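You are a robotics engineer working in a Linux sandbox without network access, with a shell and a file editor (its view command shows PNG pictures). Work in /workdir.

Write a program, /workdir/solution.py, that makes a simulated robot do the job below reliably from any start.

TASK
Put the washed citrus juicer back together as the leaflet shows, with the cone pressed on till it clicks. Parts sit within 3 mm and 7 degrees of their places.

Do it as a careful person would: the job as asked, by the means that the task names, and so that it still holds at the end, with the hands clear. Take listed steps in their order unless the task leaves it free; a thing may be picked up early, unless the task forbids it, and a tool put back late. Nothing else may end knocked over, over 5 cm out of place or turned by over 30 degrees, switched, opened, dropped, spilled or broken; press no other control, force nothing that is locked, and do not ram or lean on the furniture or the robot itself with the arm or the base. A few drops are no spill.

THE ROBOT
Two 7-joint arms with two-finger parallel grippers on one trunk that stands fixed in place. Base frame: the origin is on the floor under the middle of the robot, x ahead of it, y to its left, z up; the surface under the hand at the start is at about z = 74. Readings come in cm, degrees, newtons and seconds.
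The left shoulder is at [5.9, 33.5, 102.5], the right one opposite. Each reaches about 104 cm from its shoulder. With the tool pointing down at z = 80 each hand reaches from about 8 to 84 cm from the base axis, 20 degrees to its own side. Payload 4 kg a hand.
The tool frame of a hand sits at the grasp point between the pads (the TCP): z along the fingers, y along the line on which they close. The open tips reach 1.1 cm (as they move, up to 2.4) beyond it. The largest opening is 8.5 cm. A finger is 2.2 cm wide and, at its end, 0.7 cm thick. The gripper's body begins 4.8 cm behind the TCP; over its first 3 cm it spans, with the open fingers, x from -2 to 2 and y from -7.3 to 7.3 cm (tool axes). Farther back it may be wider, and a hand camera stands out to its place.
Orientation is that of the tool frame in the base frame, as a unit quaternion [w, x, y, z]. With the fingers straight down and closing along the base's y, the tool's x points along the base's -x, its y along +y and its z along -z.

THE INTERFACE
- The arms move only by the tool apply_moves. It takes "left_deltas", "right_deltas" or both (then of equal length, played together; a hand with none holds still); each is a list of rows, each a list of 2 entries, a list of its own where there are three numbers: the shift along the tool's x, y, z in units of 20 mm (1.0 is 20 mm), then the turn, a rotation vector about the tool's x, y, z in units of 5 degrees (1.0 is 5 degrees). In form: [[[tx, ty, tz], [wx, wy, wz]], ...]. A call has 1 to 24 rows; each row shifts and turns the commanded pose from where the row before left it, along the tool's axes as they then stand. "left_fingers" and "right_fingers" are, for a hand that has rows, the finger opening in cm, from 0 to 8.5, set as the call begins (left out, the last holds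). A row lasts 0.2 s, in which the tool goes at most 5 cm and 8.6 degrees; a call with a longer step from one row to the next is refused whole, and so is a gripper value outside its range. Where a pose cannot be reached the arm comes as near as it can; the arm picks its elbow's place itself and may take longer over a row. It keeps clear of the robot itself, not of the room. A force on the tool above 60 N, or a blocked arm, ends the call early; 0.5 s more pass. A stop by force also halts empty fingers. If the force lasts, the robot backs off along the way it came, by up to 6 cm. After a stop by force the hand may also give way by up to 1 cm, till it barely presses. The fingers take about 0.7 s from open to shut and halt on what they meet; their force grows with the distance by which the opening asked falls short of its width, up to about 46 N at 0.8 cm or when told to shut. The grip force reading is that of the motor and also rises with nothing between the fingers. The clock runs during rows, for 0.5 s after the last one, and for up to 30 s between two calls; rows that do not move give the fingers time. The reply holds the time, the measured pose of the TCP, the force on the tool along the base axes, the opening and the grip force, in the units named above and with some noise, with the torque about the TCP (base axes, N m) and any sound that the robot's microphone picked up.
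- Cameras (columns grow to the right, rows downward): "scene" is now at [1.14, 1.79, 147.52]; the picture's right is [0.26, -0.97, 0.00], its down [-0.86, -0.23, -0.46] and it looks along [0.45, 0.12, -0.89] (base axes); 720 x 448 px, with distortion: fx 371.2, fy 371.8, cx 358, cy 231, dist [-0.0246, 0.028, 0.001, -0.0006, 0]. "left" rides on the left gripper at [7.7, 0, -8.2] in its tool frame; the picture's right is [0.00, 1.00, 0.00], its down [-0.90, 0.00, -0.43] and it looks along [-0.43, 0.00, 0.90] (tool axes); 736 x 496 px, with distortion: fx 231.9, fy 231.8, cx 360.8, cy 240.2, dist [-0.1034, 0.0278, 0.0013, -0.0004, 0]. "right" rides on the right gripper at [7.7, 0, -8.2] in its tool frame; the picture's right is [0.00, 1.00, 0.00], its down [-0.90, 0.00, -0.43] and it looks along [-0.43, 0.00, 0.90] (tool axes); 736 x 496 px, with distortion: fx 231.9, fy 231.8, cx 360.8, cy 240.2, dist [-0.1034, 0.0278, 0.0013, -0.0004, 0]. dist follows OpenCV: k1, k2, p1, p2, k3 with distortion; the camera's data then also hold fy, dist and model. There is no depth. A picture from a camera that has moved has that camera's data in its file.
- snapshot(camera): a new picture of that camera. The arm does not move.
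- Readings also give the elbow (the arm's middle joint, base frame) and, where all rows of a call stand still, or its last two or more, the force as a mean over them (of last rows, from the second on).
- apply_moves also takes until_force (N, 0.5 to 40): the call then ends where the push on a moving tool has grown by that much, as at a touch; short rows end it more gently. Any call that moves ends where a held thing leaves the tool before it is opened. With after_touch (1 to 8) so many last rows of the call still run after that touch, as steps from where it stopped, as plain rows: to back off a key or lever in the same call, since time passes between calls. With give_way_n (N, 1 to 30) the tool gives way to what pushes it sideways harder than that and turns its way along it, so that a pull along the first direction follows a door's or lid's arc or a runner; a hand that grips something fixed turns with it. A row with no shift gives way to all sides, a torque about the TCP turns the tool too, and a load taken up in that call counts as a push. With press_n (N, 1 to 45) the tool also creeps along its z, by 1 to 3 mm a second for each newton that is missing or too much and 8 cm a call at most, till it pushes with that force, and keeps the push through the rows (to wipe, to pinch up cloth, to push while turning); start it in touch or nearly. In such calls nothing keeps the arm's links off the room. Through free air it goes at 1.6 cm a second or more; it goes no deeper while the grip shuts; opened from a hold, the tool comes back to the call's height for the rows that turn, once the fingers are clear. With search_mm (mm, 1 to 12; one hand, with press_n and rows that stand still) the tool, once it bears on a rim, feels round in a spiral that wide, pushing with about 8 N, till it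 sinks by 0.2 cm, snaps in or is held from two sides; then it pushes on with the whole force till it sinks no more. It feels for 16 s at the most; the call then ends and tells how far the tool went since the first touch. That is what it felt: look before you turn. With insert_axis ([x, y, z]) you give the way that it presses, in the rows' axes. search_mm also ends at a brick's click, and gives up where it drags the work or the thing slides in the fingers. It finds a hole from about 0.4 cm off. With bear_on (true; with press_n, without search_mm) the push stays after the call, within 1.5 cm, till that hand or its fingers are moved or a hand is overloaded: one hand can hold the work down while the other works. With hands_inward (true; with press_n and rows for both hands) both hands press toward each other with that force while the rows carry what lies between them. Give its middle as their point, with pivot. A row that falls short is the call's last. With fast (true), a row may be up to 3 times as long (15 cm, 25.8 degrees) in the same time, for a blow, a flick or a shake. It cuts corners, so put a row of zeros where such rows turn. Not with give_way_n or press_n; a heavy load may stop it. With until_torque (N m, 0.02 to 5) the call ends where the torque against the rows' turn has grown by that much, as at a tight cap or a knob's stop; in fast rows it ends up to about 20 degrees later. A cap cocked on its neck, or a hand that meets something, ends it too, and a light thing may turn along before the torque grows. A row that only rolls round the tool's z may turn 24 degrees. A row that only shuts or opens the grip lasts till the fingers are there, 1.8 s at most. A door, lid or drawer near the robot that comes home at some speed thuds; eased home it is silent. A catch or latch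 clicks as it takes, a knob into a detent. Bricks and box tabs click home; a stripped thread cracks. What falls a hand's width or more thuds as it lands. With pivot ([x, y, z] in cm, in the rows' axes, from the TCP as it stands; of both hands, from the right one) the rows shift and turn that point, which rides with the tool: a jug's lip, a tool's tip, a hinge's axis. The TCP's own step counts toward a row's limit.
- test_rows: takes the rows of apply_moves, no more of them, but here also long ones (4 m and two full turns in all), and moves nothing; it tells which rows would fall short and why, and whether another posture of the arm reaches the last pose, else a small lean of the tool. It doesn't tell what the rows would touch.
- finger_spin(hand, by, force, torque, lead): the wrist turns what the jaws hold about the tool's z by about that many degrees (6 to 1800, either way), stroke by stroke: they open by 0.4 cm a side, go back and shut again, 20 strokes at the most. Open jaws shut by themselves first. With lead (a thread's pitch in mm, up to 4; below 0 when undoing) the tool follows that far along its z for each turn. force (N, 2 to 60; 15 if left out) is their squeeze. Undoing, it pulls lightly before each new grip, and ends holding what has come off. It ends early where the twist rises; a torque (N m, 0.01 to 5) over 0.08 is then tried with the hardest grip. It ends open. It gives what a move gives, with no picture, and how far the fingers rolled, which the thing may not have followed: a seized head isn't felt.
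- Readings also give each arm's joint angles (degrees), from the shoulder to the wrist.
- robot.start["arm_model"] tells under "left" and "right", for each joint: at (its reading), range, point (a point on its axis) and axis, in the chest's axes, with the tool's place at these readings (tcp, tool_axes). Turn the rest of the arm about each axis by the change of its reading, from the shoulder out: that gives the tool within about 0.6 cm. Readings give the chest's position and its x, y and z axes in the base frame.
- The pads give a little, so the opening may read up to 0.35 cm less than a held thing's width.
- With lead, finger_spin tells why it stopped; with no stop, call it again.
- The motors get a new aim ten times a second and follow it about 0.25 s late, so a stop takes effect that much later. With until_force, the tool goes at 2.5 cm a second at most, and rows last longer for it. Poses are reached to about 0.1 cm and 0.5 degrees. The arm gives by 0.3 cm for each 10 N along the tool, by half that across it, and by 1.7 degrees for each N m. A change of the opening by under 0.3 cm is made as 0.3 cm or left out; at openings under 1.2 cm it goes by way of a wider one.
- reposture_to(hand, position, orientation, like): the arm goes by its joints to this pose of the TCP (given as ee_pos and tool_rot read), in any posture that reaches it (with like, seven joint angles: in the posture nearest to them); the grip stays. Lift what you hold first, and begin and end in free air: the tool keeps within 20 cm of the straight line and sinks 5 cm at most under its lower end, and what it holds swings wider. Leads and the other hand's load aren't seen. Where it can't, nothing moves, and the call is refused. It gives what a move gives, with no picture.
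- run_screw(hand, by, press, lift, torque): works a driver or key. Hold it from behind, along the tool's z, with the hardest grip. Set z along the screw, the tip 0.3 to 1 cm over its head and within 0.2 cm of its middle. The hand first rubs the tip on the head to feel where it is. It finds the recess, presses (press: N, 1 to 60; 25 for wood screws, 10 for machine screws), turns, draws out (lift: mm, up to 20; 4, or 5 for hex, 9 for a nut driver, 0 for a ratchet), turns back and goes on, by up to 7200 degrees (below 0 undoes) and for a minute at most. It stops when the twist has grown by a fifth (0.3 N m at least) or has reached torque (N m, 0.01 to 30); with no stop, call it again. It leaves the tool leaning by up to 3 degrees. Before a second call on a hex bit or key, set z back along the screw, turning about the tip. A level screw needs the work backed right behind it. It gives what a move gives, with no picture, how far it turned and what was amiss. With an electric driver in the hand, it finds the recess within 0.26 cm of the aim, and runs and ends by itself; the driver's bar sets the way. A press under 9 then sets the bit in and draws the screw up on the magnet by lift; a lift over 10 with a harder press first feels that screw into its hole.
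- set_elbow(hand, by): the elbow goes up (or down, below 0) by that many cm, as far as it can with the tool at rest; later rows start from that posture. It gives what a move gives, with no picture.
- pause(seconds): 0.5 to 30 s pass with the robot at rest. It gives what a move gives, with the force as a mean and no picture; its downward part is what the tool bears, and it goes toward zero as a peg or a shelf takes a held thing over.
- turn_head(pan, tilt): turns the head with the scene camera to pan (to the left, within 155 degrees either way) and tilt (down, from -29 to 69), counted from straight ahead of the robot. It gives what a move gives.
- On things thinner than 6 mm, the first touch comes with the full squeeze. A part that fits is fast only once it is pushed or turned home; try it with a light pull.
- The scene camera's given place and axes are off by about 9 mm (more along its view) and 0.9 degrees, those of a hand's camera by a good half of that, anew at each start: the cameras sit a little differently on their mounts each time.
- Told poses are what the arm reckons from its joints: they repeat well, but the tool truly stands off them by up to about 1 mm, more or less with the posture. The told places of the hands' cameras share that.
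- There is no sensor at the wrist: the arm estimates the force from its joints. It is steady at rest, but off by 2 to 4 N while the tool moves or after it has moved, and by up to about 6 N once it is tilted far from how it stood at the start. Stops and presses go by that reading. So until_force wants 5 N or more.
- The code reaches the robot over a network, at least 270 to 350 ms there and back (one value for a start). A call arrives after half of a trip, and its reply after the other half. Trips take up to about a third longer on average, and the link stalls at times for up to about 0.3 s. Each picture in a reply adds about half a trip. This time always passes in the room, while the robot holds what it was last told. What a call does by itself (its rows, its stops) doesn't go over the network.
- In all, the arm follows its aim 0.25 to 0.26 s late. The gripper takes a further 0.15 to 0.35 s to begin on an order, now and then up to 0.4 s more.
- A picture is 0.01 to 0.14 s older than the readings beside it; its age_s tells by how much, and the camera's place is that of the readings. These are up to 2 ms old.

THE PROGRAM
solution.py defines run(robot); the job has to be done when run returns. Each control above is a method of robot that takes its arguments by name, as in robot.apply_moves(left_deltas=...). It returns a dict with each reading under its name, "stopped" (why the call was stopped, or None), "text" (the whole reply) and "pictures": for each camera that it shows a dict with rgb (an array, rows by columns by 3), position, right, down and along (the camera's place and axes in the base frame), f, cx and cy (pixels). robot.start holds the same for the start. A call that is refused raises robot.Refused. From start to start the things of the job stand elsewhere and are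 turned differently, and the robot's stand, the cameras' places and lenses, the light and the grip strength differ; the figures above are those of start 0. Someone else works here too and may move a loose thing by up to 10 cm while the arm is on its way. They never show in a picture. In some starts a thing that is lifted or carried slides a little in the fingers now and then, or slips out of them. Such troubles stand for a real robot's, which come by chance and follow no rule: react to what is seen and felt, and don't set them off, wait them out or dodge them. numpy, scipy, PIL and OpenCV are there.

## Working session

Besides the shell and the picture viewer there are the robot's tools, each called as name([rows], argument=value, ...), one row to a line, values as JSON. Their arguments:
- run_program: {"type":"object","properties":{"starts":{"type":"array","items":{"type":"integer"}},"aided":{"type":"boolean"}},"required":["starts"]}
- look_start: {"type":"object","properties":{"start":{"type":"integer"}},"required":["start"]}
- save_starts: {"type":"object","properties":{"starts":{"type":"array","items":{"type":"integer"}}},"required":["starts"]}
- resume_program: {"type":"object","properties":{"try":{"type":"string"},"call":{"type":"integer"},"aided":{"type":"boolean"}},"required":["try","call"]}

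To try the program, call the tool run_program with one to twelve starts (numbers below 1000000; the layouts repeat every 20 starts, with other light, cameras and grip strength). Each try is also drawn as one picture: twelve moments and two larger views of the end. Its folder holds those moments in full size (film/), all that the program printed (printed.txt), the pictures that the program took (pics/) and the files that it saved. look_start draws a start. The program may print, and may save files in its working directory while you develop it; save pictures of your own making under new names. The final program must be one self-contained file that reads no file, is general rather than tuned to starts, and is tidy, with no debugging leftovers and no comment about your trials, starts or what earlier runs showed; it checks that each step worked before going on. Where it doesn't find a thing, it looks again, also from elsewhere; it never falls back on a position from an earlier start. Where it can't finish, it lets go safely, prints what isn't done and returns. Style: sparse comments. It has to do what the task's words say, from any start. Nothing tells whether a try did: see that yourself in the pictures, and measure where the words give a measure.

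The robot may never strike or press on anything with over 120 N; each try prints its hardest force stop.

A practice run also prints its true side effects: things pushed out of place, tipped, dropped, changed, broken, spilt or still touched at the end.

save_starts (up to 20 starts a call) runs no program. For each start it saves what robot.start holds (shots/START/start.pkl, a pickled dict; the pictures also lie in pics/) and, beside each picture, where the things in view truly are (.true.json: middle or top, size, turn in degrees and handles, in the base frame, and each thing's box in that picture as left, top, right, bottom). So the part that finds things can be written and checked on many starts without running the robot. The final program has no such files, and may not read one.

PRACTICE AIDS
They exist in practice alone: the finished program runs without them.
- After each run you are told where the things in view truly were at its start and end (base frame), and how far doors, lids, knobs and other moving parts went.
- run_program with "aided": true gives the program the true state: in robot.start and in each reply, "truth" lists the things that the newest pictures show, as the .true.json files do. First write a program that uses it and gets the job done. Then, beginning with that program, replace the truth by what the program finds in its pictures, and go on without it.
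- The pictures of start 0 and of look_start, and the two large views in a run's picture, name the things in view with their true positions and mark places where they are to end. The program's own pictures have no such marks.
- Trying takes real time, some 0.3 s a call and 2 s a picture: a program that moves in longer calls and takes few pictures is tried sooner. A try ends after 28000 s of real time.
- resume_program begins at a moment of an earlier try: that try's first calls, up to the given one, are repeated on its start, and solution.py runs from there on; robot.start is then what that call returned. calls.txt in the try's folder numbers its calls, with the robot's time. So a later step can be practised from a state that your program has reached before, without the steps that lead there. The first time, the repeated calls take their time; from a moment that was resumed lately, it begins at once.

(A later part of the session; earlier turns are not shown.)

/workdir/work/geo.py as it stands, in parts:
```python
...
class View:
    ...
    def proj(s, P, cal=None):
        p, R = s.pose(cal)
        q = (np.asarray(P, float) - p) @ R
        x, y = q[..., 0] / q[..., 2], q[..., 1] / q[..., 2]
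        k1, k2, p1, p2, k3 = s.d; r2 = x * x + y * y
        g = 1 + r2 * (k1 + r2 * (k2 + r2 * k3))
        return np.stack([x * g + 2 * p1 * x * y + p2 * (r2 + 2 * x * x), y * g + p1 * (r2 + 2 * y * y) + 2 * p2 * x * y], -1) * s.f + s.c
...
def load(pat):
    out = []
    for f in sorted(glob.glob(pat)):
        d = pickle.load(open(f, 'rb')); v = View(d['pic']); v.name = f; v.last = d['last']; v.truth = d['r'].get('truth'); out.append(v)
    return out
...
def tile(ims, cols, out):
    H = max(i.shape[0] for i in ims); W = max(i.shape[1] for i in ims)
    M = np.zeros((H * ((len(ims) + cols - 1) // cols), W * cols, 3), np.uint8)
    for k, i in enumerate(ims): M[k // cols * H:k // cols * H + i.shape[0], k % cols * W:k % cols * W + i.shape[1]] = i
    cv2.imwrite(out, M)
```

View /workdir/work/a.png

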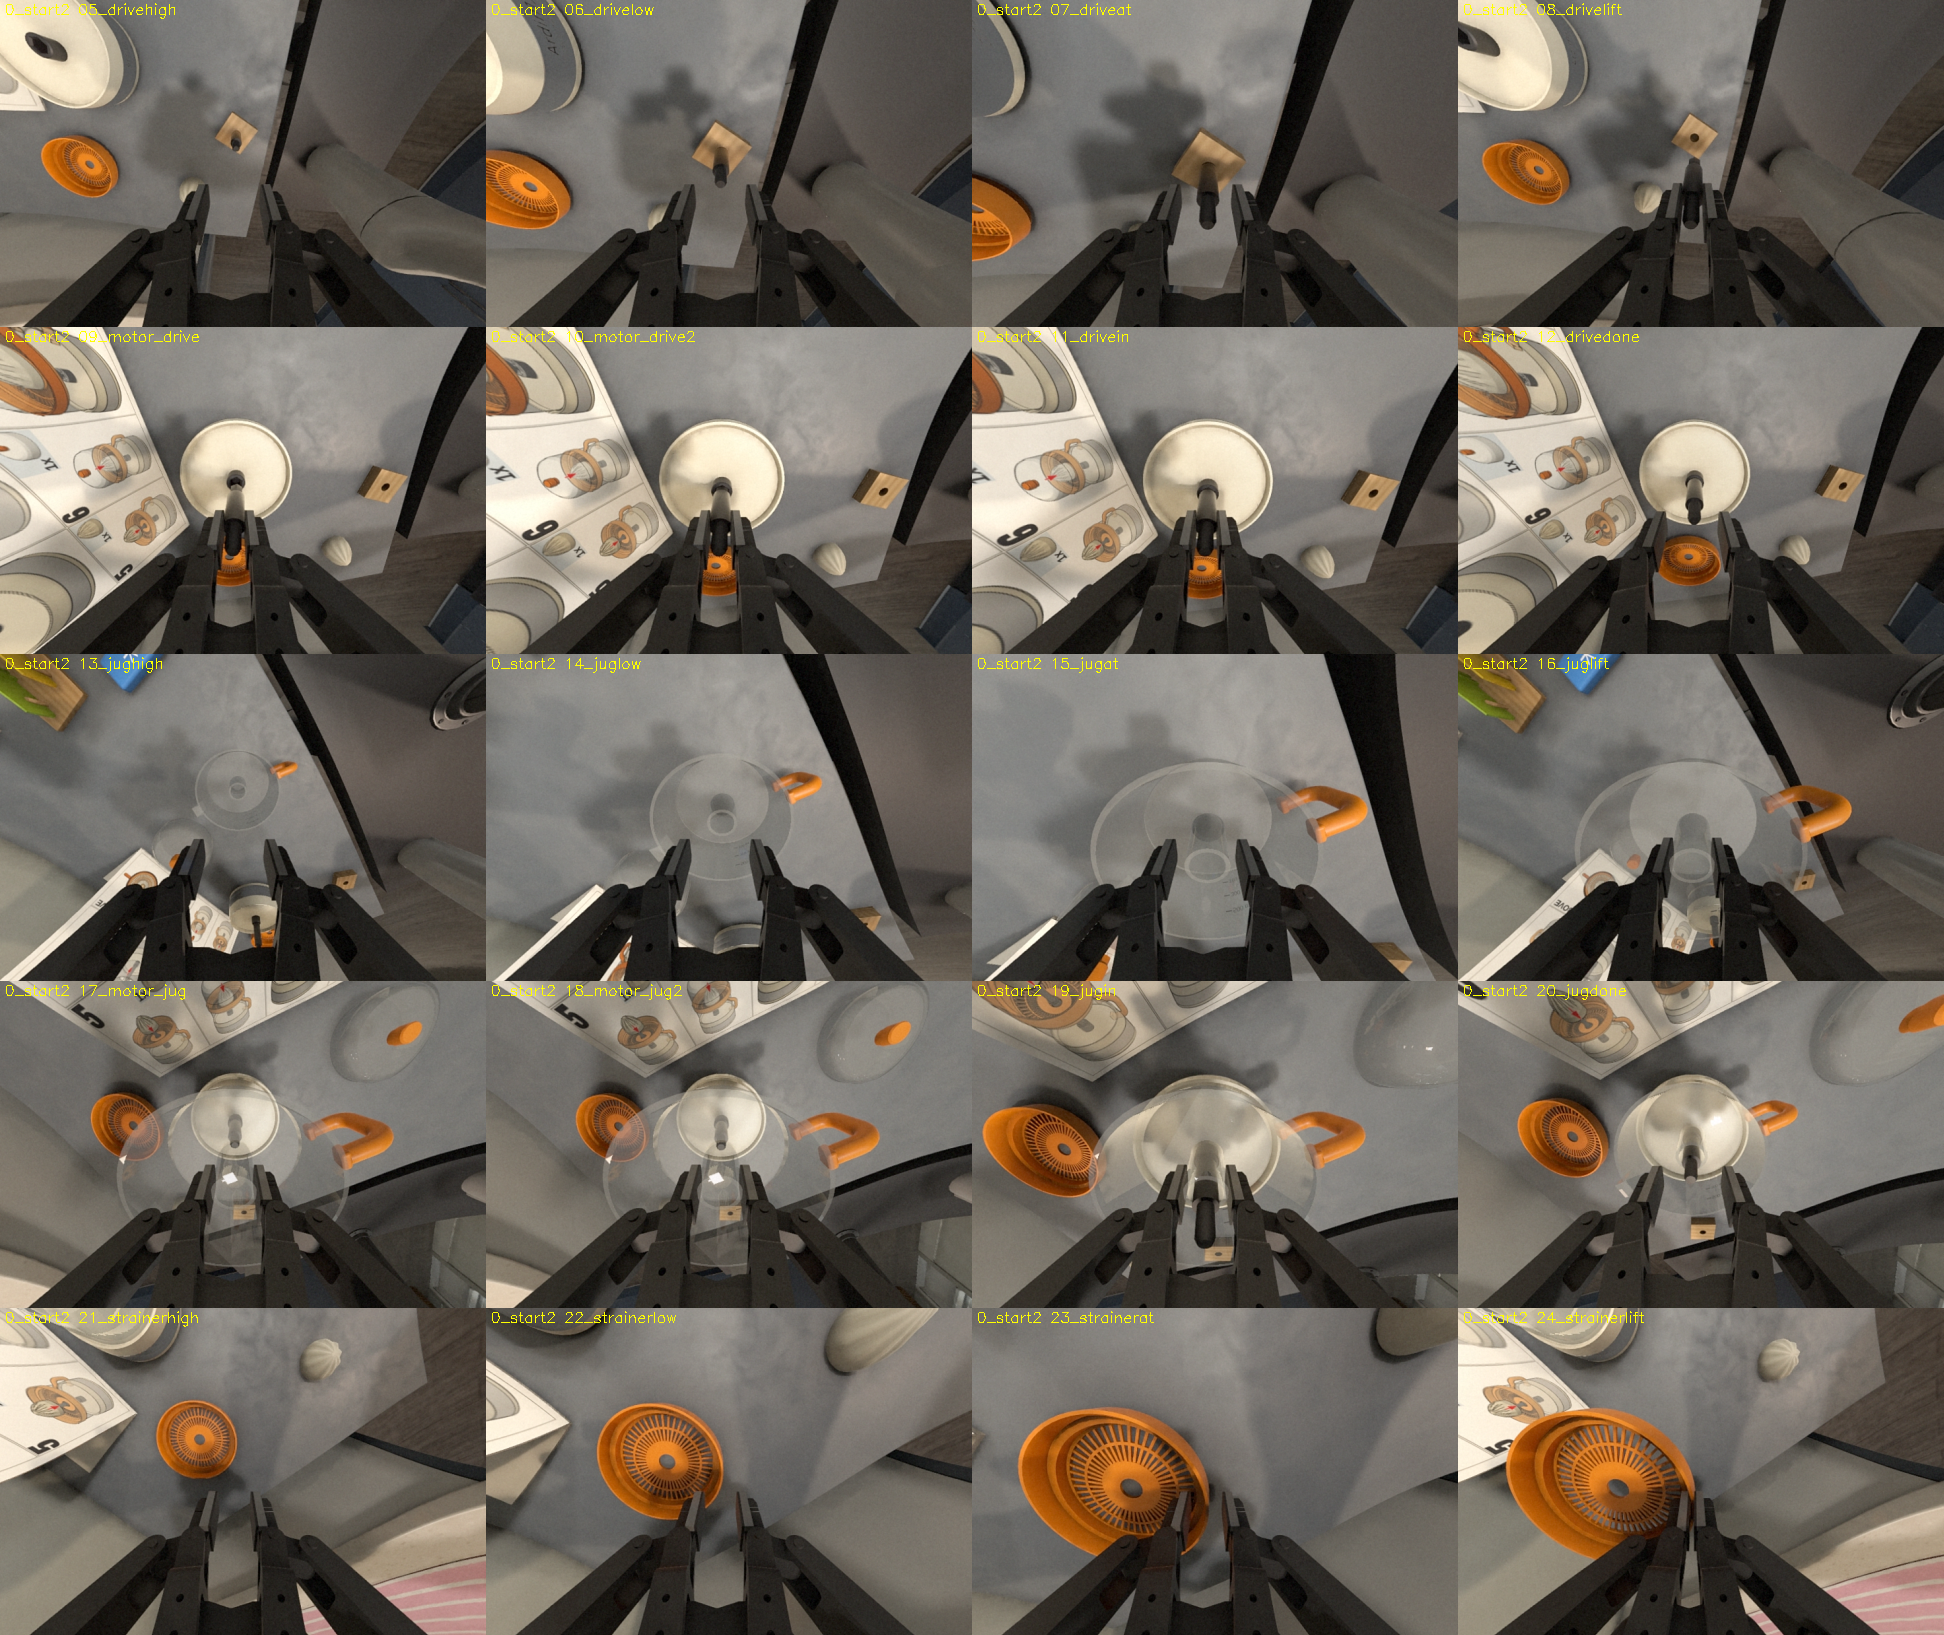

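View /workdir/work/b.png

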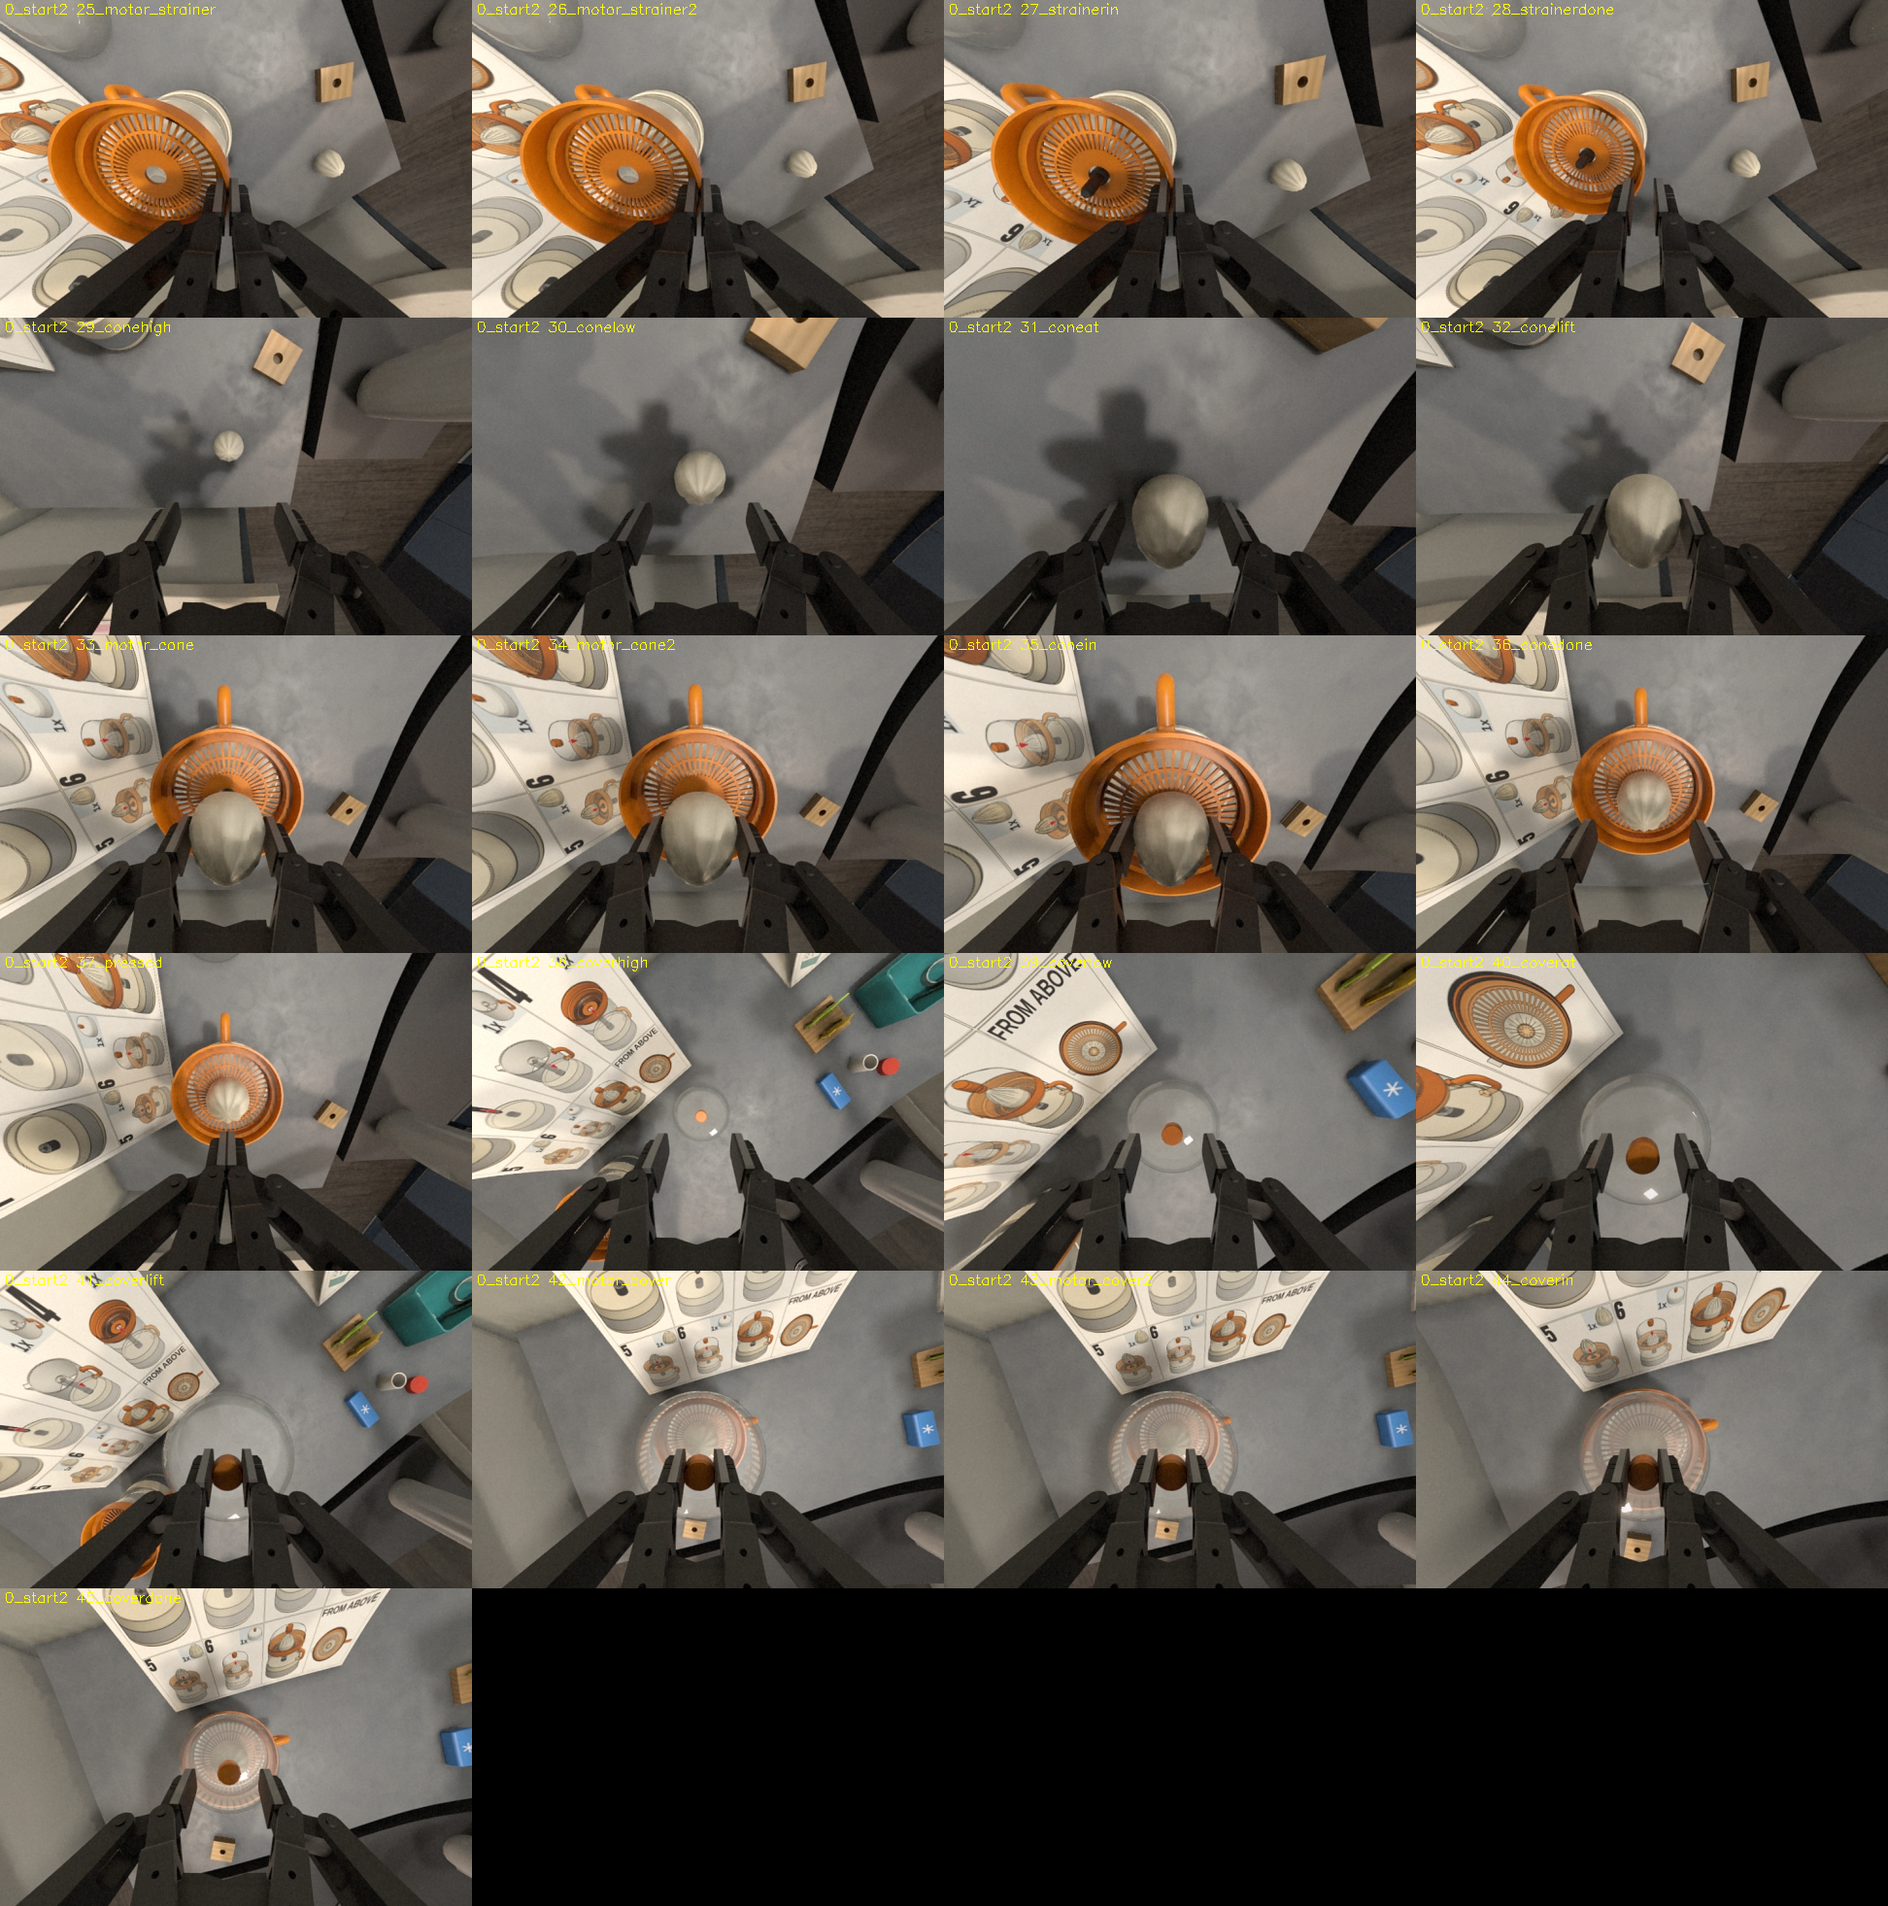

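```bash
cd /workdir; ls runs/010_start2/pics | head -8; python - <<'EOF'
import pickle
s=pickle.load(open('shots/3/start.pkl','rb'))
print(s.keys()); m=s['arm_model']['left']
for k,v in m.items():
    if isinstance(v,list) and isinstance(v[0],dict):
        for j in v: print(j)
    else: print(k,v)
EOF
grep -n "press_n\|search" work/e[3-7].py | cut -c1-260; cut -c1-200 runs/005_start0/printed.txt | head -40
```

```text
000_left.json
000_left.png
000_right.json
000_right.png
000_scene.json
000_scene.png
004_left.json
004_left.png
dict_keys(['stopped', 'text', 't', 'left_ee_pos', 'left_tool_rot', 'left_wrist_force', 'left_moment', 'left_opening', 'left_grasp_force', 'left_joint angles', 'left_elbow', 'right_ee_pos', 'right_tool_rot', 'right_wrist_force', 'right_moment', 'right_opening', 'right_grasp_force', 'right_joint angles', 'right_elbow', 'chest position', 'chest axes', 'head pan, tilt', 'pictures', 'arm_model'])
at [-38.73, 32.17, -72.86, 92.32, 31.42, 78.97, 142.07]
range [[-175.0, 175.0], [-126.0, 126.0], [-175.0, 175.0], [2.0, 145.0], [-175.0, 175.0], [-117.0, 117.0], [-175.0, 175.0]]
point [[6.0, 33.0, -12.84], [5.66, 33.42, 0.0], [14.0, 40.92, 17.81], [22.46, 47.46, 35.94], [38.33, 34.44, 32.28], [46.52, 28.05, 30.26], [46.55, 28.07, 13.51]]
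axis [[0.0, 0.0, -1.0], [-0.6257, 0.7801, 0.0], [0.4153, 0.3331, 0.8465], [0.4466, 0.736, -0.5088], [0.775, -0.6024, -0.1911], [0.6142, 0.7892, 0.0034], [0.0023, 0.0025, -1.0]]
slides [False, False, False, False, False, False, False]
tcp [46.59, 28.11, -0.69]
tool_axes [[-1.0, -0.0006, -0.0023], [-0.0006, 1.0, 0.0025], [0.0023, 0.0025, -1.0]]
work/e5.py:26:    print('press', short(b.call([Z] * 5, press_n=12))); b.snap('left', 'ins'); print(b.ts('drive', 'motor'))
work/e5.py:56:        print('press', f, short(b.call([Z] * 10, press_n=f))); b.snap('left', 'ins'); print(b.ts('cone'))
go left [30.4 25.8 95. ] err [-0.01 -0.01 -0.04] [ 0.16 -0.    0.08] F [2.5, 0.2, -1.5] op 4.04 j [-1.8, 0.6, -18.0, 125.9, 0.3, 53.4, 73.6] t 3.1 []
t: 3.1
left_ee_pos: [30.39, 25.79, 94.96]
left_tool_rot: [0.001, -0.707, 0.708, -0.001]
left_wrist_force: [2.5, 0.2, -1.5]
left_moment: [0.08, 0.32, 0.02]
left_opening: 4.04
left_grasp_force: 0.1
left_joint angles: [-1.8, 0.6, -18.0, 125.9, 0.3, 53.4, 73.6]
left_elbow: [6.21, 33.59, 144.61]
right_ee_pos: [42.69, -17.02, 107.66]
right_tool_rot: [0.0, -0.001, 1.0, 0.0]
right_wrist_force: [0.5, 0.2, 0.8]
right_moment: [-0.03, 0.08, 0.0]
right_opening: 8.52
right_grasp_force: 0.0
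right_joint angles: [-10.0, 17.4, -45.5, 85.6, 12.4, 82.2, 144.2]
right_elbow: [17.93, -35.79, 142.78]
left joints allow a turn about the tool's z of: [100.0, -240.0]
chest position: [0.0, 0.01, 102.49]
chest axes: [[1.0, 0.0, 0.0], [0.0, 1.0, 0.0], [0.0, 0.0, 1.0]]
head pan, tilt: [14.9, 62.4]
t 4.2 p [30.43, 25.79, 94.96] q [0.001, -0.705, 0.709, -0.001] F [2.5, 0.2, -1.6] M [0.07, 0.31, 0.02] op 4.04 gf 0.0 stop None
t 5.3 p [30.43, 25.79, 94.96] q [0.001, -0.705, 0.709, -0.001] F [2.5, 0.2, -1.7] M [0.07, 0.31, 0.03] op 4.04 gf 0.0 stop None
t 6.3 p [30.43, 25.79, 94.96] q [0.001, -0.705, 0.709, -0.001] F [2.4, 0.2, -1.8] M [0.07, 0.3, 0.02] op 4.04 gf 0.1 stop None
t 7.4 p [30.43, 25.79, 94.96] q [0.001, -0.705, 0.709, -0.001] F [2.4, 0.2, -1.7] M [0.07, 0.3, 0.03] op 4.04 gf 0.0 stop None
t 8.4 p [30.46, 25.69, 94.94] q [0.001, -0.705, 0.709, -0.001] F [2.2, 0.7, -1.7] M [-0.02, 0.28, 0.01] op 4.04 gf 0.0 stop None
t 9.5 p [30.46, 25.7, 94.94] q [0.001, -0.705, 0.709, -0.001] F [2.2, 0.7, -1.6] M [-0.02, 0.29, 0.01] op 4.04 gf 0.1 stop None
t 10.5 p [30.46, 25.7, 94.94] q [0.001, -0.705, 0.709, -0.001] F [2.3, 0.5, -1.7] M [0.0, 0.3, 0.01] op 4.04 gf 0.0 stop None
t 11.5 p [30.46, 25.7, 94.94] q [0.001, -0.705, 0.709, -0.001] F [2.2, 0.6, -1.7] M [0.0, 0.28, 0.01] op 4.04 gf 0.0 stop None
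go left [30.4 25.8 86. ] err [-0.12 -0.1  -0.01] [ 0.    0.   -0.16] F [1.4, 1.9, -0.9] op 4.04 j [1.6, 13.0, -17.4, 135.6, 7.3, 32.1, 65.0] t 13.0 []
{'name': 'drive spindle', 'centre': [30.4, 25.8, 78.8], 'size': [1.7, 1.7, 8.8], 'yaw': -85.0, 'tilt': 0, 'foot_top_z': [74.4, 83.2]}
go left [30.4 25.8 86. ] err [0.06 0.07 0.04] [ 0.16 -0.   -0.16] F [1.3, 0.9, -0.7] op 4.04 j [1.2, 13.0, -17.3, 135.5, 7.3, 32.2, 65.5] t 14.7 []
go left [30.4 25.8 80.5] err [-0.15 -0.02 -0.03] [-0.49  0.16 -0.16] F [2.9, 0.8, 0.8] op 4.04 j [6.5, 23.2, -12.1, 139.6, 14.1, 18.6, 58.8] t 16.0 []
t 18.4 p [30.33, 25.77, 80.44] q [0.003, 0.708, -0.706, -0.002] F [2.0, 0.8, 0.2] M [-0.12, 0.19, 0.03] op 1.68 gf 45.8 stop None
go left [30.4 25.8 86. ] err [ 0.04 -0.05  0.08] [-0.08  0.08  0.16] F [1.4, 2.9, -1.1] op 1.68 j [0.3, 13.2, -18.5, 135.2, 7.5, 32.6, 65.4] t 21.1 []
t 21.1 p [30.44, 25.75, 86.08] q [-0.001, -0.706, 0.708, 0.0] F [1.4, 2.9, -1.1] M [-0.47, 0.18, -0.14] op 1.68 gf 45.6 stop None {'name': 'drive spindle', 'centre': [30.4, 25.8, 84.4], 'size': [1.7, 
go left [ 45  12 104] err [-0.14  0.01 -0.04] [-0.16  0.    0.16] F [0.3, -0.4, -0.9] op 1.68 j [13.1, 20.5, -21.8, 84.0, 7.7, 77.0, 54.8] t 23.8 []
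t 34.3 p [44.98, 6.96, 102.03] q [-0.38, 0.597, -0.596, -0.379] F [-0.1, 0.5, -2.1] M [0.36, 0.06, -0.01] op 8.52 gf 0.1 stop None [20.1, 29.2, 4.5, 110.9, -86.2, 62.6, -44.7]
{'name': 'drive spindle', 'centre': [44.9, 12.1, 102.3], 'size': [1.7, 1.7, 8.8], 'yaw': -85.0, 'tilt': 0, 'foot_top_z': [97.9, 106.7]}
```

```bash
cd /workdir; grep -h "inhand" runs/010_start[234]/printed.txt | grep -v "hover\| in:" | cut -c1-95; head -c 1500 runs/010_start4/calls.txt
```

```text
  drive grip: inhand [0.06 0.03 3.58] tilt 1 yaw -117.0 t 36.0 p [26.34, 29.06, 82.38] F [0.8, 
  drive lift: inhand [0.01 0.02 3.57] tilt 1 yaw -117.0 t 38.1 p [26.33, 29.01, 92.87] F [0.4, 
  drive carried: inhand [-0.02  0.05  3.46] tilt 1 yaw -138.0 t 42.3 p [51.03, 19.66, 90.96] F 
  jug grip: inhand [ 0.02 -0.1   2.22] tilt 0 yaw 168.0 t 62.9 p [34.26, -11.01, 79.62] F [1.5,
  jug lift: inhand [ 0.04 -0.17  2.2 ] tilt 0 yaw 168.0 t 65.5 p [34.22, -10.85, 96.6] F [0.2, 
  jug carried: inhand [-0.05 -0.09  2.28] tilt 0 yaw -90.0 t 70.5 p [51.0, 19.57, 96.48] F [0.1
  strainer grip: inhand [ 0.01 -6.82  2.77] tilt 0 yaw 4.0 t 96.1 p [52.7, 44.81, 78.28] F [-0.
  strainer lift: inhand [-0.02 -6.81  2.8 ] tilt 0 yaw 4.0 t 98.8 p [52.69, 44.77, 94.92] F [1.
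  strainer carried: inhand [-0.01 -6.81  2.76] tilt 0 yaw 4.0 t 102.4 p [45.8, 23.9, 94.87] F [
  cone grip: inhand [ 0.05 -0.   -0.13] tilt 0 yaw -108.0 t 124.2 p [34.0, 43.15, 76.47] F [2.3
  cone lift: inhand [ 0.04 -0.   -0.13] tilt 0 yaw -108.0 t 126.9 p [34.0, 43.14, 93.07] F [0.8
  cone carried: inhand [ 0.06 -0.04 -0.22] tilt 0 yaw -108.0 t 131.4 p [50.96, 19.66, 92.88] F 
  cover grip: inhand [-1.45  0.02  4.06] tilt 0 yaw -180.0 t 165.1 p [52.58, -7.08, 82.11] F [1
  cover lift: inhand [-1.43  0.02  4.07] tilt 0 yaw -180.0 t 168.1 p [52.56, -7.07, 101.41] F [
  cover carried: inhand [-1.39  0.07  4.02] tilt 0 yaw -156.0 t 172.4 p [50.84, 19.59, 101.45] 
  drive grip: inhand [-0.02  0.06  1.65] tilt 0 yaw -101.0 t 30.8 p [37.66, 22.68, 80.45] F [-1
  drive lift: inhand [0.01 0.03 1.66] tilt 0 yaw -101.0 t 33.1 p [37.73, 22.71, 90.96] F [-1.1,
  drive carried: inhand [-0.05  0.1   1.6 ] tilt 0 yaw -74.0 t 36.9 p [55.21, 9.0, 90.9] F [-1.
  jug grip: inhand [0.06 0.04 2.18] tilt 0 yaw 91.0 t 57.9 p [36.49, 4.48, 79.58] F [-0.8, -0.9
  jug lift: inhand [ 0.05 -0.    2.25] tilt 0 yaw 92.0 t 60.6 p [36.47, 4.49, 96.55] F [-1.1, 0
  jug carried: inhand [-0.12 -0.09  2.18] tilt 0 yaw -90.0 t 66.6 p [55.14, 8.92, 96.48] F [-2.
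  strainer grip: inhand [ 0.04 -6.83  2.8 ] tilt 0 yaw -63.0 t 93.4 p [51.1, 38.18, 78.25] F [-
  strainer lift: inhand [ 0.04 -6.94  2.79] tilt 0 yaw -63.0 t 96.0 p [51.12, 38.25, 94.95] F [
  strainer carried: inhand [ 0.06 -6.75  2.84] tilt 0 yaw -63.0 t 100.0 p [49.58, 13.05, 94.99]
  cone grip: inhand [-0.04 -0.02 -0.19] tilt 0 yaw 93.0 t 121.5 p [38.68, 36.46, 76.41] F [-1.2
  cone lift: inhand [-0.07 -0.04 -0.27] tilt 0 yaw 93.0 t 124.2 p [38.65, 36.43, 92.93] F [0.1,
  cone carried: inhand [-0.06  0.   -0.15] tilt 0 yaw 93.0 t 129.2 p [55.2, 8.84, 92.95] F [-2.
  cover grip: inhand [-1.35  0.09  4.08] tilt 0 yaw 72.0 t 160.9 p [51.59, -14.83, 82.2] F [-1.
  cover lift: inhand [-1.32  0.06  4.06] tilt 0 yaw 72.0 t 163.8 p [51.65, -14.74, 101.47] F [-
  cover carried: inhand [-1.37  0.11  4.15] tilt 0 yaw 92.0 t 167.8 p [55.25, 9.17, 101.47] F [
  drive grip: inhand [ 0.01 -0.07  1.79] tilt 0 yaw -87.0 t 30.5 p [29.13, 29.39, 80.59] F [0.0
  drive lift: inhand [ 0.02 -0.07  1.83] tilt 0 yaw -87.0 t 32.5 p [29.13, 29.4, 91.13] F [0.1,
  drive carried: inhand [ 0.04 -0.09  1.78] tilt 0 yaw -76.0 t 35.9 p [35.4, 10.9, 91.08] F [-0
  jug grip: inhand [-0.09 -0.15  2.25] tilt 0 yaw 90.0 t 56.6 p [34.03, -10.43, 79.65] F [-2.4,
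  jug lift: inhand [-0.05 -0.13  2.28] tilt 0 yaw 90.0 t 59.2 p [34.07, -10.41, 96.58] F [-0.5,
  jug carried: inhand [-0.1  -0.08  2.28] tilt 0 yaw 30.0 t 62.9 p [35.47, 11.16, 96.48] F [-1.
  strainer grip: inhand [-0.09 -6.81  2.78] tilt 0 yaw -26.0 t 85.6 p [46.28, 35.63, 78.25] F [
  strainer lift: inhand [-0.13 -6.89  2.73] tilt 0 yaw -26.0 t 88.2 p [46.2, 35.65, 94.92] F [-
  strainer carried: inhand [-0.14 -6.85  3.46] tilt 3 yaw -29.0 t 92.1 p [30.41, 15.83, 94.9] F
  cone grip: inhand [ 0.01 -0.05 -0.06] tilt 0 yaw 39.0 t 114.6 p [27.85, 46.31, 76.54] F [0.1,
  cone lift: inhand [ 0.07 -0.09 -0.12] tilt 0 yaw 39.0 t 117.5 p [27.81, 46.27, 93.08] F [-0.4
  cone carried: inhand [ 0.14 -0.04 -0.11] tilt 0 yaw 39.0 t 122.6 p [35.46, 10.94, 92.89] F [0
  cover grip: inhand [-1.39 -0.1   4.03] tilt 0 yaw 95.0 t 151.1 p [53.67, -13.03, 82.06] F [-1
  cover lift: inhand [-1.35 -0.05  3.97] tilt 0 yaw 95.0 t 154.0 p [53.8, -13.1, 101.39] F [-1.
  cover carried: inhand [-4.37  0.11 23.64] tilt 0 yaw 88.0 t 155.9 p [50.29, -8.5, 101.51] F [
  cover grip: inhand [-1.53 -0.03  3.92] tilt 0 yaw 88.0 t 172.8 p [53.15, -11.38, 82.11] F [-1
  cover lift: inhand [-1.57 -0.12  3.98] tilt 0 yaw 90.0 t 175.6 p [53.1, -11.36, 101.58] F [-1
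  cover carried: inhand [-1.58 -0.09  4.02] tilt 0 yaw 96.0 t 179.9 p [35.51, 10.76, 101.52] F 
1 3.1 s apply_moves
2 5.1 s apply_moves
3 5.4 s snapshot
4 8.8 s apply_moves
5 9.2 s snapshot
6 12.7 s apply_moves
7 13.0 s snapshot
8 15.9 s apply_moves
9 16.2 s snapshot
10 17.4 s apply_moves
11 22.5 s apply_moves
12 22.8 s snapshot
13 24.4 s apply_moves
14 24.8 s snapshot
15 28.2 s apply_moves
16 28.5 s snapshot
17 30.5 s apply_moves
18 32.5 s apply_moves
19 32.9 s snapshot
20 35.9 s apply_moves
21 36.2 s snapshot
22 37.6 s apply_moves
23 38.0 s snapshot
24 40.5 s apply_moves
25 40.8 s snapshot
26 42.4 s apply_moves
27 43.8 s apply_moves
28 44.2 s snapshot
29 45.6 s apply_moves
30 48.3 s apply_moves
31 48.6 s snapshot
32 50.2 s apply_moves
33 50.5 s snapshot
34 53.9 s apply_moves
35 54.3 s snapshot
36 56.6 s apply_moves
37 59.2 s apply_moves
38 59.5 s snapshot
39 62.9 s apply_moves
40 63.2 s snapshot
41 64.5 s apply_moves
42 64.8 s snapshot
43 70.5 s apply_moves
44 70.8 s snapshot
45 72.4 s apply_moves
46 73.8 s apply_moves
47 74.1 s snapshot
48 75.5 s apply_moves
49 77.8 s apply_moves
50 78.1 s snapshot
51 79.7 s apply_moves
52 80.1 s snapshot
53 83.5 s apply_moves
54 83.8 s snapshot
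55 85.6 s apply_moves
56 88.2 s apply_moves
57 88.5 s snapshot
58 92.1 s apply_moves
59 92.4 s snapshot
60 93.7 s apply_moves
61 94.0 s snapshot
62 97.0 s apply_moves
63 97.3 s snapshot
64 99.1 s apply_moves
65 100.5 s apply_moves
66 100.9 s snapshot
67 102.1 s apply_moves
68 105.2 s apply_moves
69 105.6 s snapshot
70 108.2 s apply_moves
71 108.6 s snapshot
72 112.0 s apply_moves
73 112.3 s s
```

```bash
cd /workdir; cat > work/col.py <<'EOF'
import sys,json; sys.path.insert(0,'work')
from geo import *
np.set_printoptions(precision=2,suppress=True,linewidth=170)
gx,gy=np.meshgrid(np.arange(28,58,1.),np.arange(-25,42,1.)); G=np.c_[gx.ravel(),gy.ravel(),np.full(gx.size,74.)]
def at(v,P):
    uv=np.round(v.proj(P)).astype(int); H,W=v.rgb.shape[:2]; ok=(uv[:,0]>0)&(uv[:,0]<W)&(uv[:,1]>0)&(uv[:,1]<H)
    return v.rgb[uv[ok,1],uv[ok,0]]
ims=[]
for s in range(20):
    st=pickle.load(open(f'shots/{s}/start.pkl','rb'))
    for cam in ['scene','left']:
        v=View(st['pictures'][cam]); t=np.median(at(v,G),0)
        T={x['name']:x for x in json.load(open(f'shots/{s}/pics/000_{cam}.true.json'))['things']}
        out=f'{s:2d} {cam:5s} {t}'
        n=v.rgb/t
        for nm in ['juicer motor base','reamer cone','pulp strainer','spindle holder','drive spindle']:
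            if nm not in T: out+=' '*20; continue
            l,tp,r,b=T[nm]['box']; px=n[max(tp,0):b,max(l,0):r].reshape(-1,3)
            if len(px)<5: continue
            k=px[:,0]-px[:,2] if nm!='drive spindle' else -px.sum(1)
            px=px[k>np.percentile(k,60 if nm!='drive spindle' else 85)]; m=np.median(px,0)
            out+=f' | {m[0]:.2f} {m[1]/m[0]:.2f} {m[2]/m[0]:.2f}'
        print(out)
EOF
python work/col.py
```

```text
 0 scene [83. 84. 84.] | 2.23 0.96 0.84 | 1.99 0.94 0.82 | 1.53 0.47 0.10 | 1.67 0.78 0.53 | 0.25 0.94 0.85
 0 left  [87. 86. 84.] | 2.16 0.96 0.85 | 1.75 0.95 0.81 | 1.46 0.52 0.19 | 1.67 0.82 0.61 | 0.18 0.95 0.84
 1 scene [84. 81. 81.] | 2.40 0.94 0.81 | 2.02 0.94 0.81 | 1.51 0.48 0.13 | 1.76 0.76 0.49 | 0.35 0.82 0.61
 1 left  [81. 79. 79.] | 2.38 0.94 0.81 | 1.81 0.93 0.80 | 1.48 0.51 0.19 | 1.89 0.80 0.58 | 0.32 0.91 0.87
 2 scene [104. 102.  98.] | 1.77 0.92 0.76 | 1.66 0.92 0.75 | 1.66 0.48 0.10 | 1.62 0.79 0.52 | 0.35 0.88 0.71
 2 left  [112. 109. 104.] | 1.63 0.92 0.77 | 1.36 0.91 0.75 | 1.46 0.49 0.12 | 1.60 0.81 0.59 | 0.37 0.84 0.67
 3 scene [92. 91. 89.] | 2.43 0.93 0.81 | 2.14 0.94 0.81 | 1.11 0.50 0.13 | 1.71 0.76 0.51 | 0.38 0.90 0.78
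 3 left  [88. 90. 91.] | 2.32 0.94 0.81 | 1.88 0.95 0.81 | 0.99 0.49 0.13 | 1.77 0.81 0.60 | 0.35 0.99 0.90
 4 scene [84. 81. 79.] | 2.46 0.95 0.83 | 1.71 0.94 0.79 | 1.39 0.51 0.15 | 1.63 0.76 0.51 | 0.35 0.86 0.66
 4 left  [88. 83. 82.] | 2.38 0.95 0.84 | 1.48 0.92 0.78 | 1.33 0.53 0.18 | 1.67 0.79 0.56 | 0.38 0.84 0.78
 5 scene [91. 93. 95.] | 2.44 0.94 0.82 | 2.12 0.93 0.79 | 1.33 0.50 0.13 | 1.65 0.77 0.52 | 0.30 0.94 0.82
 5 left  [95. 93. 91.] | 2.31 0.94 0.83 | 1.81 0.93 0.81 | 1.26 0.51 0.16 | 1.63 0.81 0.60 | 0.52 0.91 0.79
 6 scene [82. 79. 78.] | 2.37 0.96 0.83 | 2.02 0.96 0.83 | 1.61 0.50 0.13 | 1.85 0.79 0.52 | 0.32 0.98 0.91
 6 left  [82. 84. 86.] | 2.32 0.95 0.83 | 1.10 0.93 0.81 | 1.59 0.53 0.23 | 1.85 0.82 0.61 | 0.49 0.75 0.42
 7 scene [93. 88. 84.] | 2.22 0.95 0.84 | 1.49 0.93 0.78 | 1.32 0.50 0.11 | 1.82 0.78 0.52 | 0.33 0.92 0.82
 7 left  [104.  101.   98.5] | 2.14 0.94 0.82 | 0.62 0.90 0.75 | 1.27 0.52 0.21 | 1.60 0.81 0.60 | 0.15 1.03 0.99
 8 scene [86. 85. 80.] | 2.00 0.93 0.79 | 2.34 0.92 0.79 | 1.78 0.48 0.11 | 1.84 0.76 0.49 | 0.34 0.91 0.82
 8 left  [87. 86. 83.] | 1.89 0.94 0.79 | 2.18 0.94 0.82 | 1.59 0.51 0.15 | 1.87 0.79 0.55 | 0.43 0.90 0.76
 9 scene [91. 86. 79.] | 2.37 0.95 0.83 | 2.20 0.95 0.83 | 1.35 0.51 0.13 | 1.70 0.78 0.52 | 0.32 0.88 0.60
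 9 left  [78. 77. 75.] | 2.38 0.94 0.83 | 2.10 0.93 0.81 | 1.32 0.53 0.22 | 1.85 0.78 0.56 | 0.53 0.91 0.81
10 scene [88. 93. 99.] | 2.41 0.94 0.81 | 1.64 0.93 0.78 | 1.52 0.50 0.14 | 1.27 0.74 0.47 | 0.24 0.95 0.93
10 left  [105. 102. 105.] | 2.28 0.96 0.84 | 1.47 0.94 0.79 | 1.45 0.52 0.20 | 1.14 0.77 0.54 | 0.24 0.89 0.80
11 scene [85. 82. 81.] | 2.06 0.97 0.87 | 1.88 0.95 0.81 | 1.46 0.48 0.08 | 1.47 0.77 0.53 | 0.28 0.82 0.66
11 left  [90. 85. 82.] | 2.19 0.96 0.85 | 1.84 0.93 0.79 | 1.48 0.48 0.09 | 1.56 0.79 0.58 | 0.31 0.91 0.82
12 scene [86. 86. 83.] | 2.43 0.93 0.81 | 1.64 0.93 0.77 | 1.50 0.47 0.06 | 1.78 0.75 0.48 | 0.28 0.86 0.68
12 left  [106. 107. 107.] | 2.24 0.94 0.82 | 1.47 0.91 0.77 | 1.27 0.48 0.11 | 1.68 0.77 0.53 | 0.33 0.89 0.82
13 scene [87. 81. 78.] | 2.48 0.95 0.83 | 1.79 0.94 0.79 | 1.59 0.50 0.12 | 1.54 0.77 0.52 | 0.25 0.93 0.76
13 left  [90. 86. 82.] | 2.56 0.96 0.85 | 1.68 0.94 0.79 | 1.54 0.53 0.21 | 1.69 0.81 0.60 | 0.23 0.90 0.78
14 scene [88. 83. 80.] | 2.32 0.98 0.86 | 2.12 0.99 0.86 | 1.47 0.52 0.14 | 1.61 0.79 0.52 | 0.32 0.97 0.86
14 left  [95. 91. 90.] | 2.34 0.96 0.84 | 2.02 0.96 0.84 | 1.45 0.54 0.21 | 1.73 0.81 0.59 | 0.31 0.86 0.80
15 scene [83. 84. 85.] | 2.37 0.92 0.80 | 1.70 0.91 0.77 | 1.65 0.47 0.10 | 1.77 0.75 0.49 | 0.36 0.89 0.76
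15 left  [96. 91. 91.] | 2.11 0.95 0.83 | 1.40 0.93 0.76 | 1.42 0.49 0.13 | 1.70 0.82 0.60 | 0.24 0.96 0.92
16 scene [88. 85. 84.] | 2.35 0.96 0.83 | 1.68 0.94 0.78 | 1.49 0.49 0.10 | 1.77 0.78 0.51 | 0.32 0.92 0.82
16 left  [99. 91. 87.] | 2.26 0.96 0.85 | 1.51 0.94 0.79 | 1.36 0.49 0.11 | 1.77 0.81 0.59 | 0.31 0.86 0.75
17 scene [97. 94. 87.] | 2.25 0.95 0.84 | 2.13 0.96 0.85 | 1.56 0.51 0.14 | 1.62 0.78 0.52 | 0.32 0.93 0.72
17 left  [100.  95.  91.] | 2.10 0.96 0.85 | 1.74 0.95 0.83 | 1.53 0.54 0.24 | 1.72 0.82 0.61 | 0.33 0.89 0.83
18 scene [76. 76. 73.] | 2.38 0.93 0.82 | 1.48 0.89 0.72 | 1.41 0.46 0.08 | 1.92 0.75 0.49 | 0.30 0.91 0.77
18 left  [81. 81. 77.] | 2.28 0.95 0.84 | 1.22 0.90 0.73 | 1.33 0.46 0.08 | 1.98 0.80 0.59 | 0.26 0.93 0.85
19 scene [81. 79. 80.] | 2.42 0.93 0.81 | 2.17 0.93 0.79 | 1.59 0.46 0.09 | 1.77 0.75 0.50 | 0.36 0.90 0.82
19 left  [94. 90. 89.] | 2.33 0.93 0.82 | 1.98 0.94 0.81 | 1.44 0.48 0.11 | 1.76 0.81 0.61 | 0.36 0.86 0.63
```

```bash
cd /workdir; cat > work/col2.py <<'EOF'
import sys,json; sys.path.insert(0,'work')
from geo import *
gx,gy=np.meshgrid(np.arange(28,58,1.),np.arange(-25,42,1.)); G=np.c_[gx.ravel(),gy.ravel(),np.full(gx.size,74.)]
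def at(v,P):
    uv=np.round(v.proj(P)).astype(int); H,W=v.rgb.shape[:2]; ok=(uv[:,0]>0)&(uv[:,0]<W)&(uv[:,1]>0)&(uv[:,1]<H)
    return v.rgb[uv[ok,1],uv[ok,0]]
ims=[]
def show(v,t):
    n=cv2.GaussianBlur(v.rgb/t,(0,0),0.8).astype(np.float32)
    w=(n[...,0]-n[...,2])/(n[...,0]+0.15)
    ims.append(cv2.resize(cv2.applyColorMap(np.clip((w+0.05)/0.4*255,0,255).astype(np.uint8),cv2.COLORMAP_TURBO),None,fx=.65,fy=.65,interpolation=cv2.INTER_AREA))
for s in (2,7,8,18):
    v=View(pickle.load(open(f'shots/{s}/start.pkl','rb'))['pictures']['scene']); show(v,np.median(at(v,G),0))
for s in (2,3,4):
    v=View(pickle.load(open(f'shots/{s}/start.pkl','rb'))['pictures']['left']); t=np.median(at(v,G),0)
    for k in ('02_cal','conehigh','conelift','conedone'):
        show(load(f'runs/010_start{s}/snap*{k}.pkl')[0],t)
tile(ims,4,'work/a.png')
EOF
python work/col2.py
```

```text
(no output)
```

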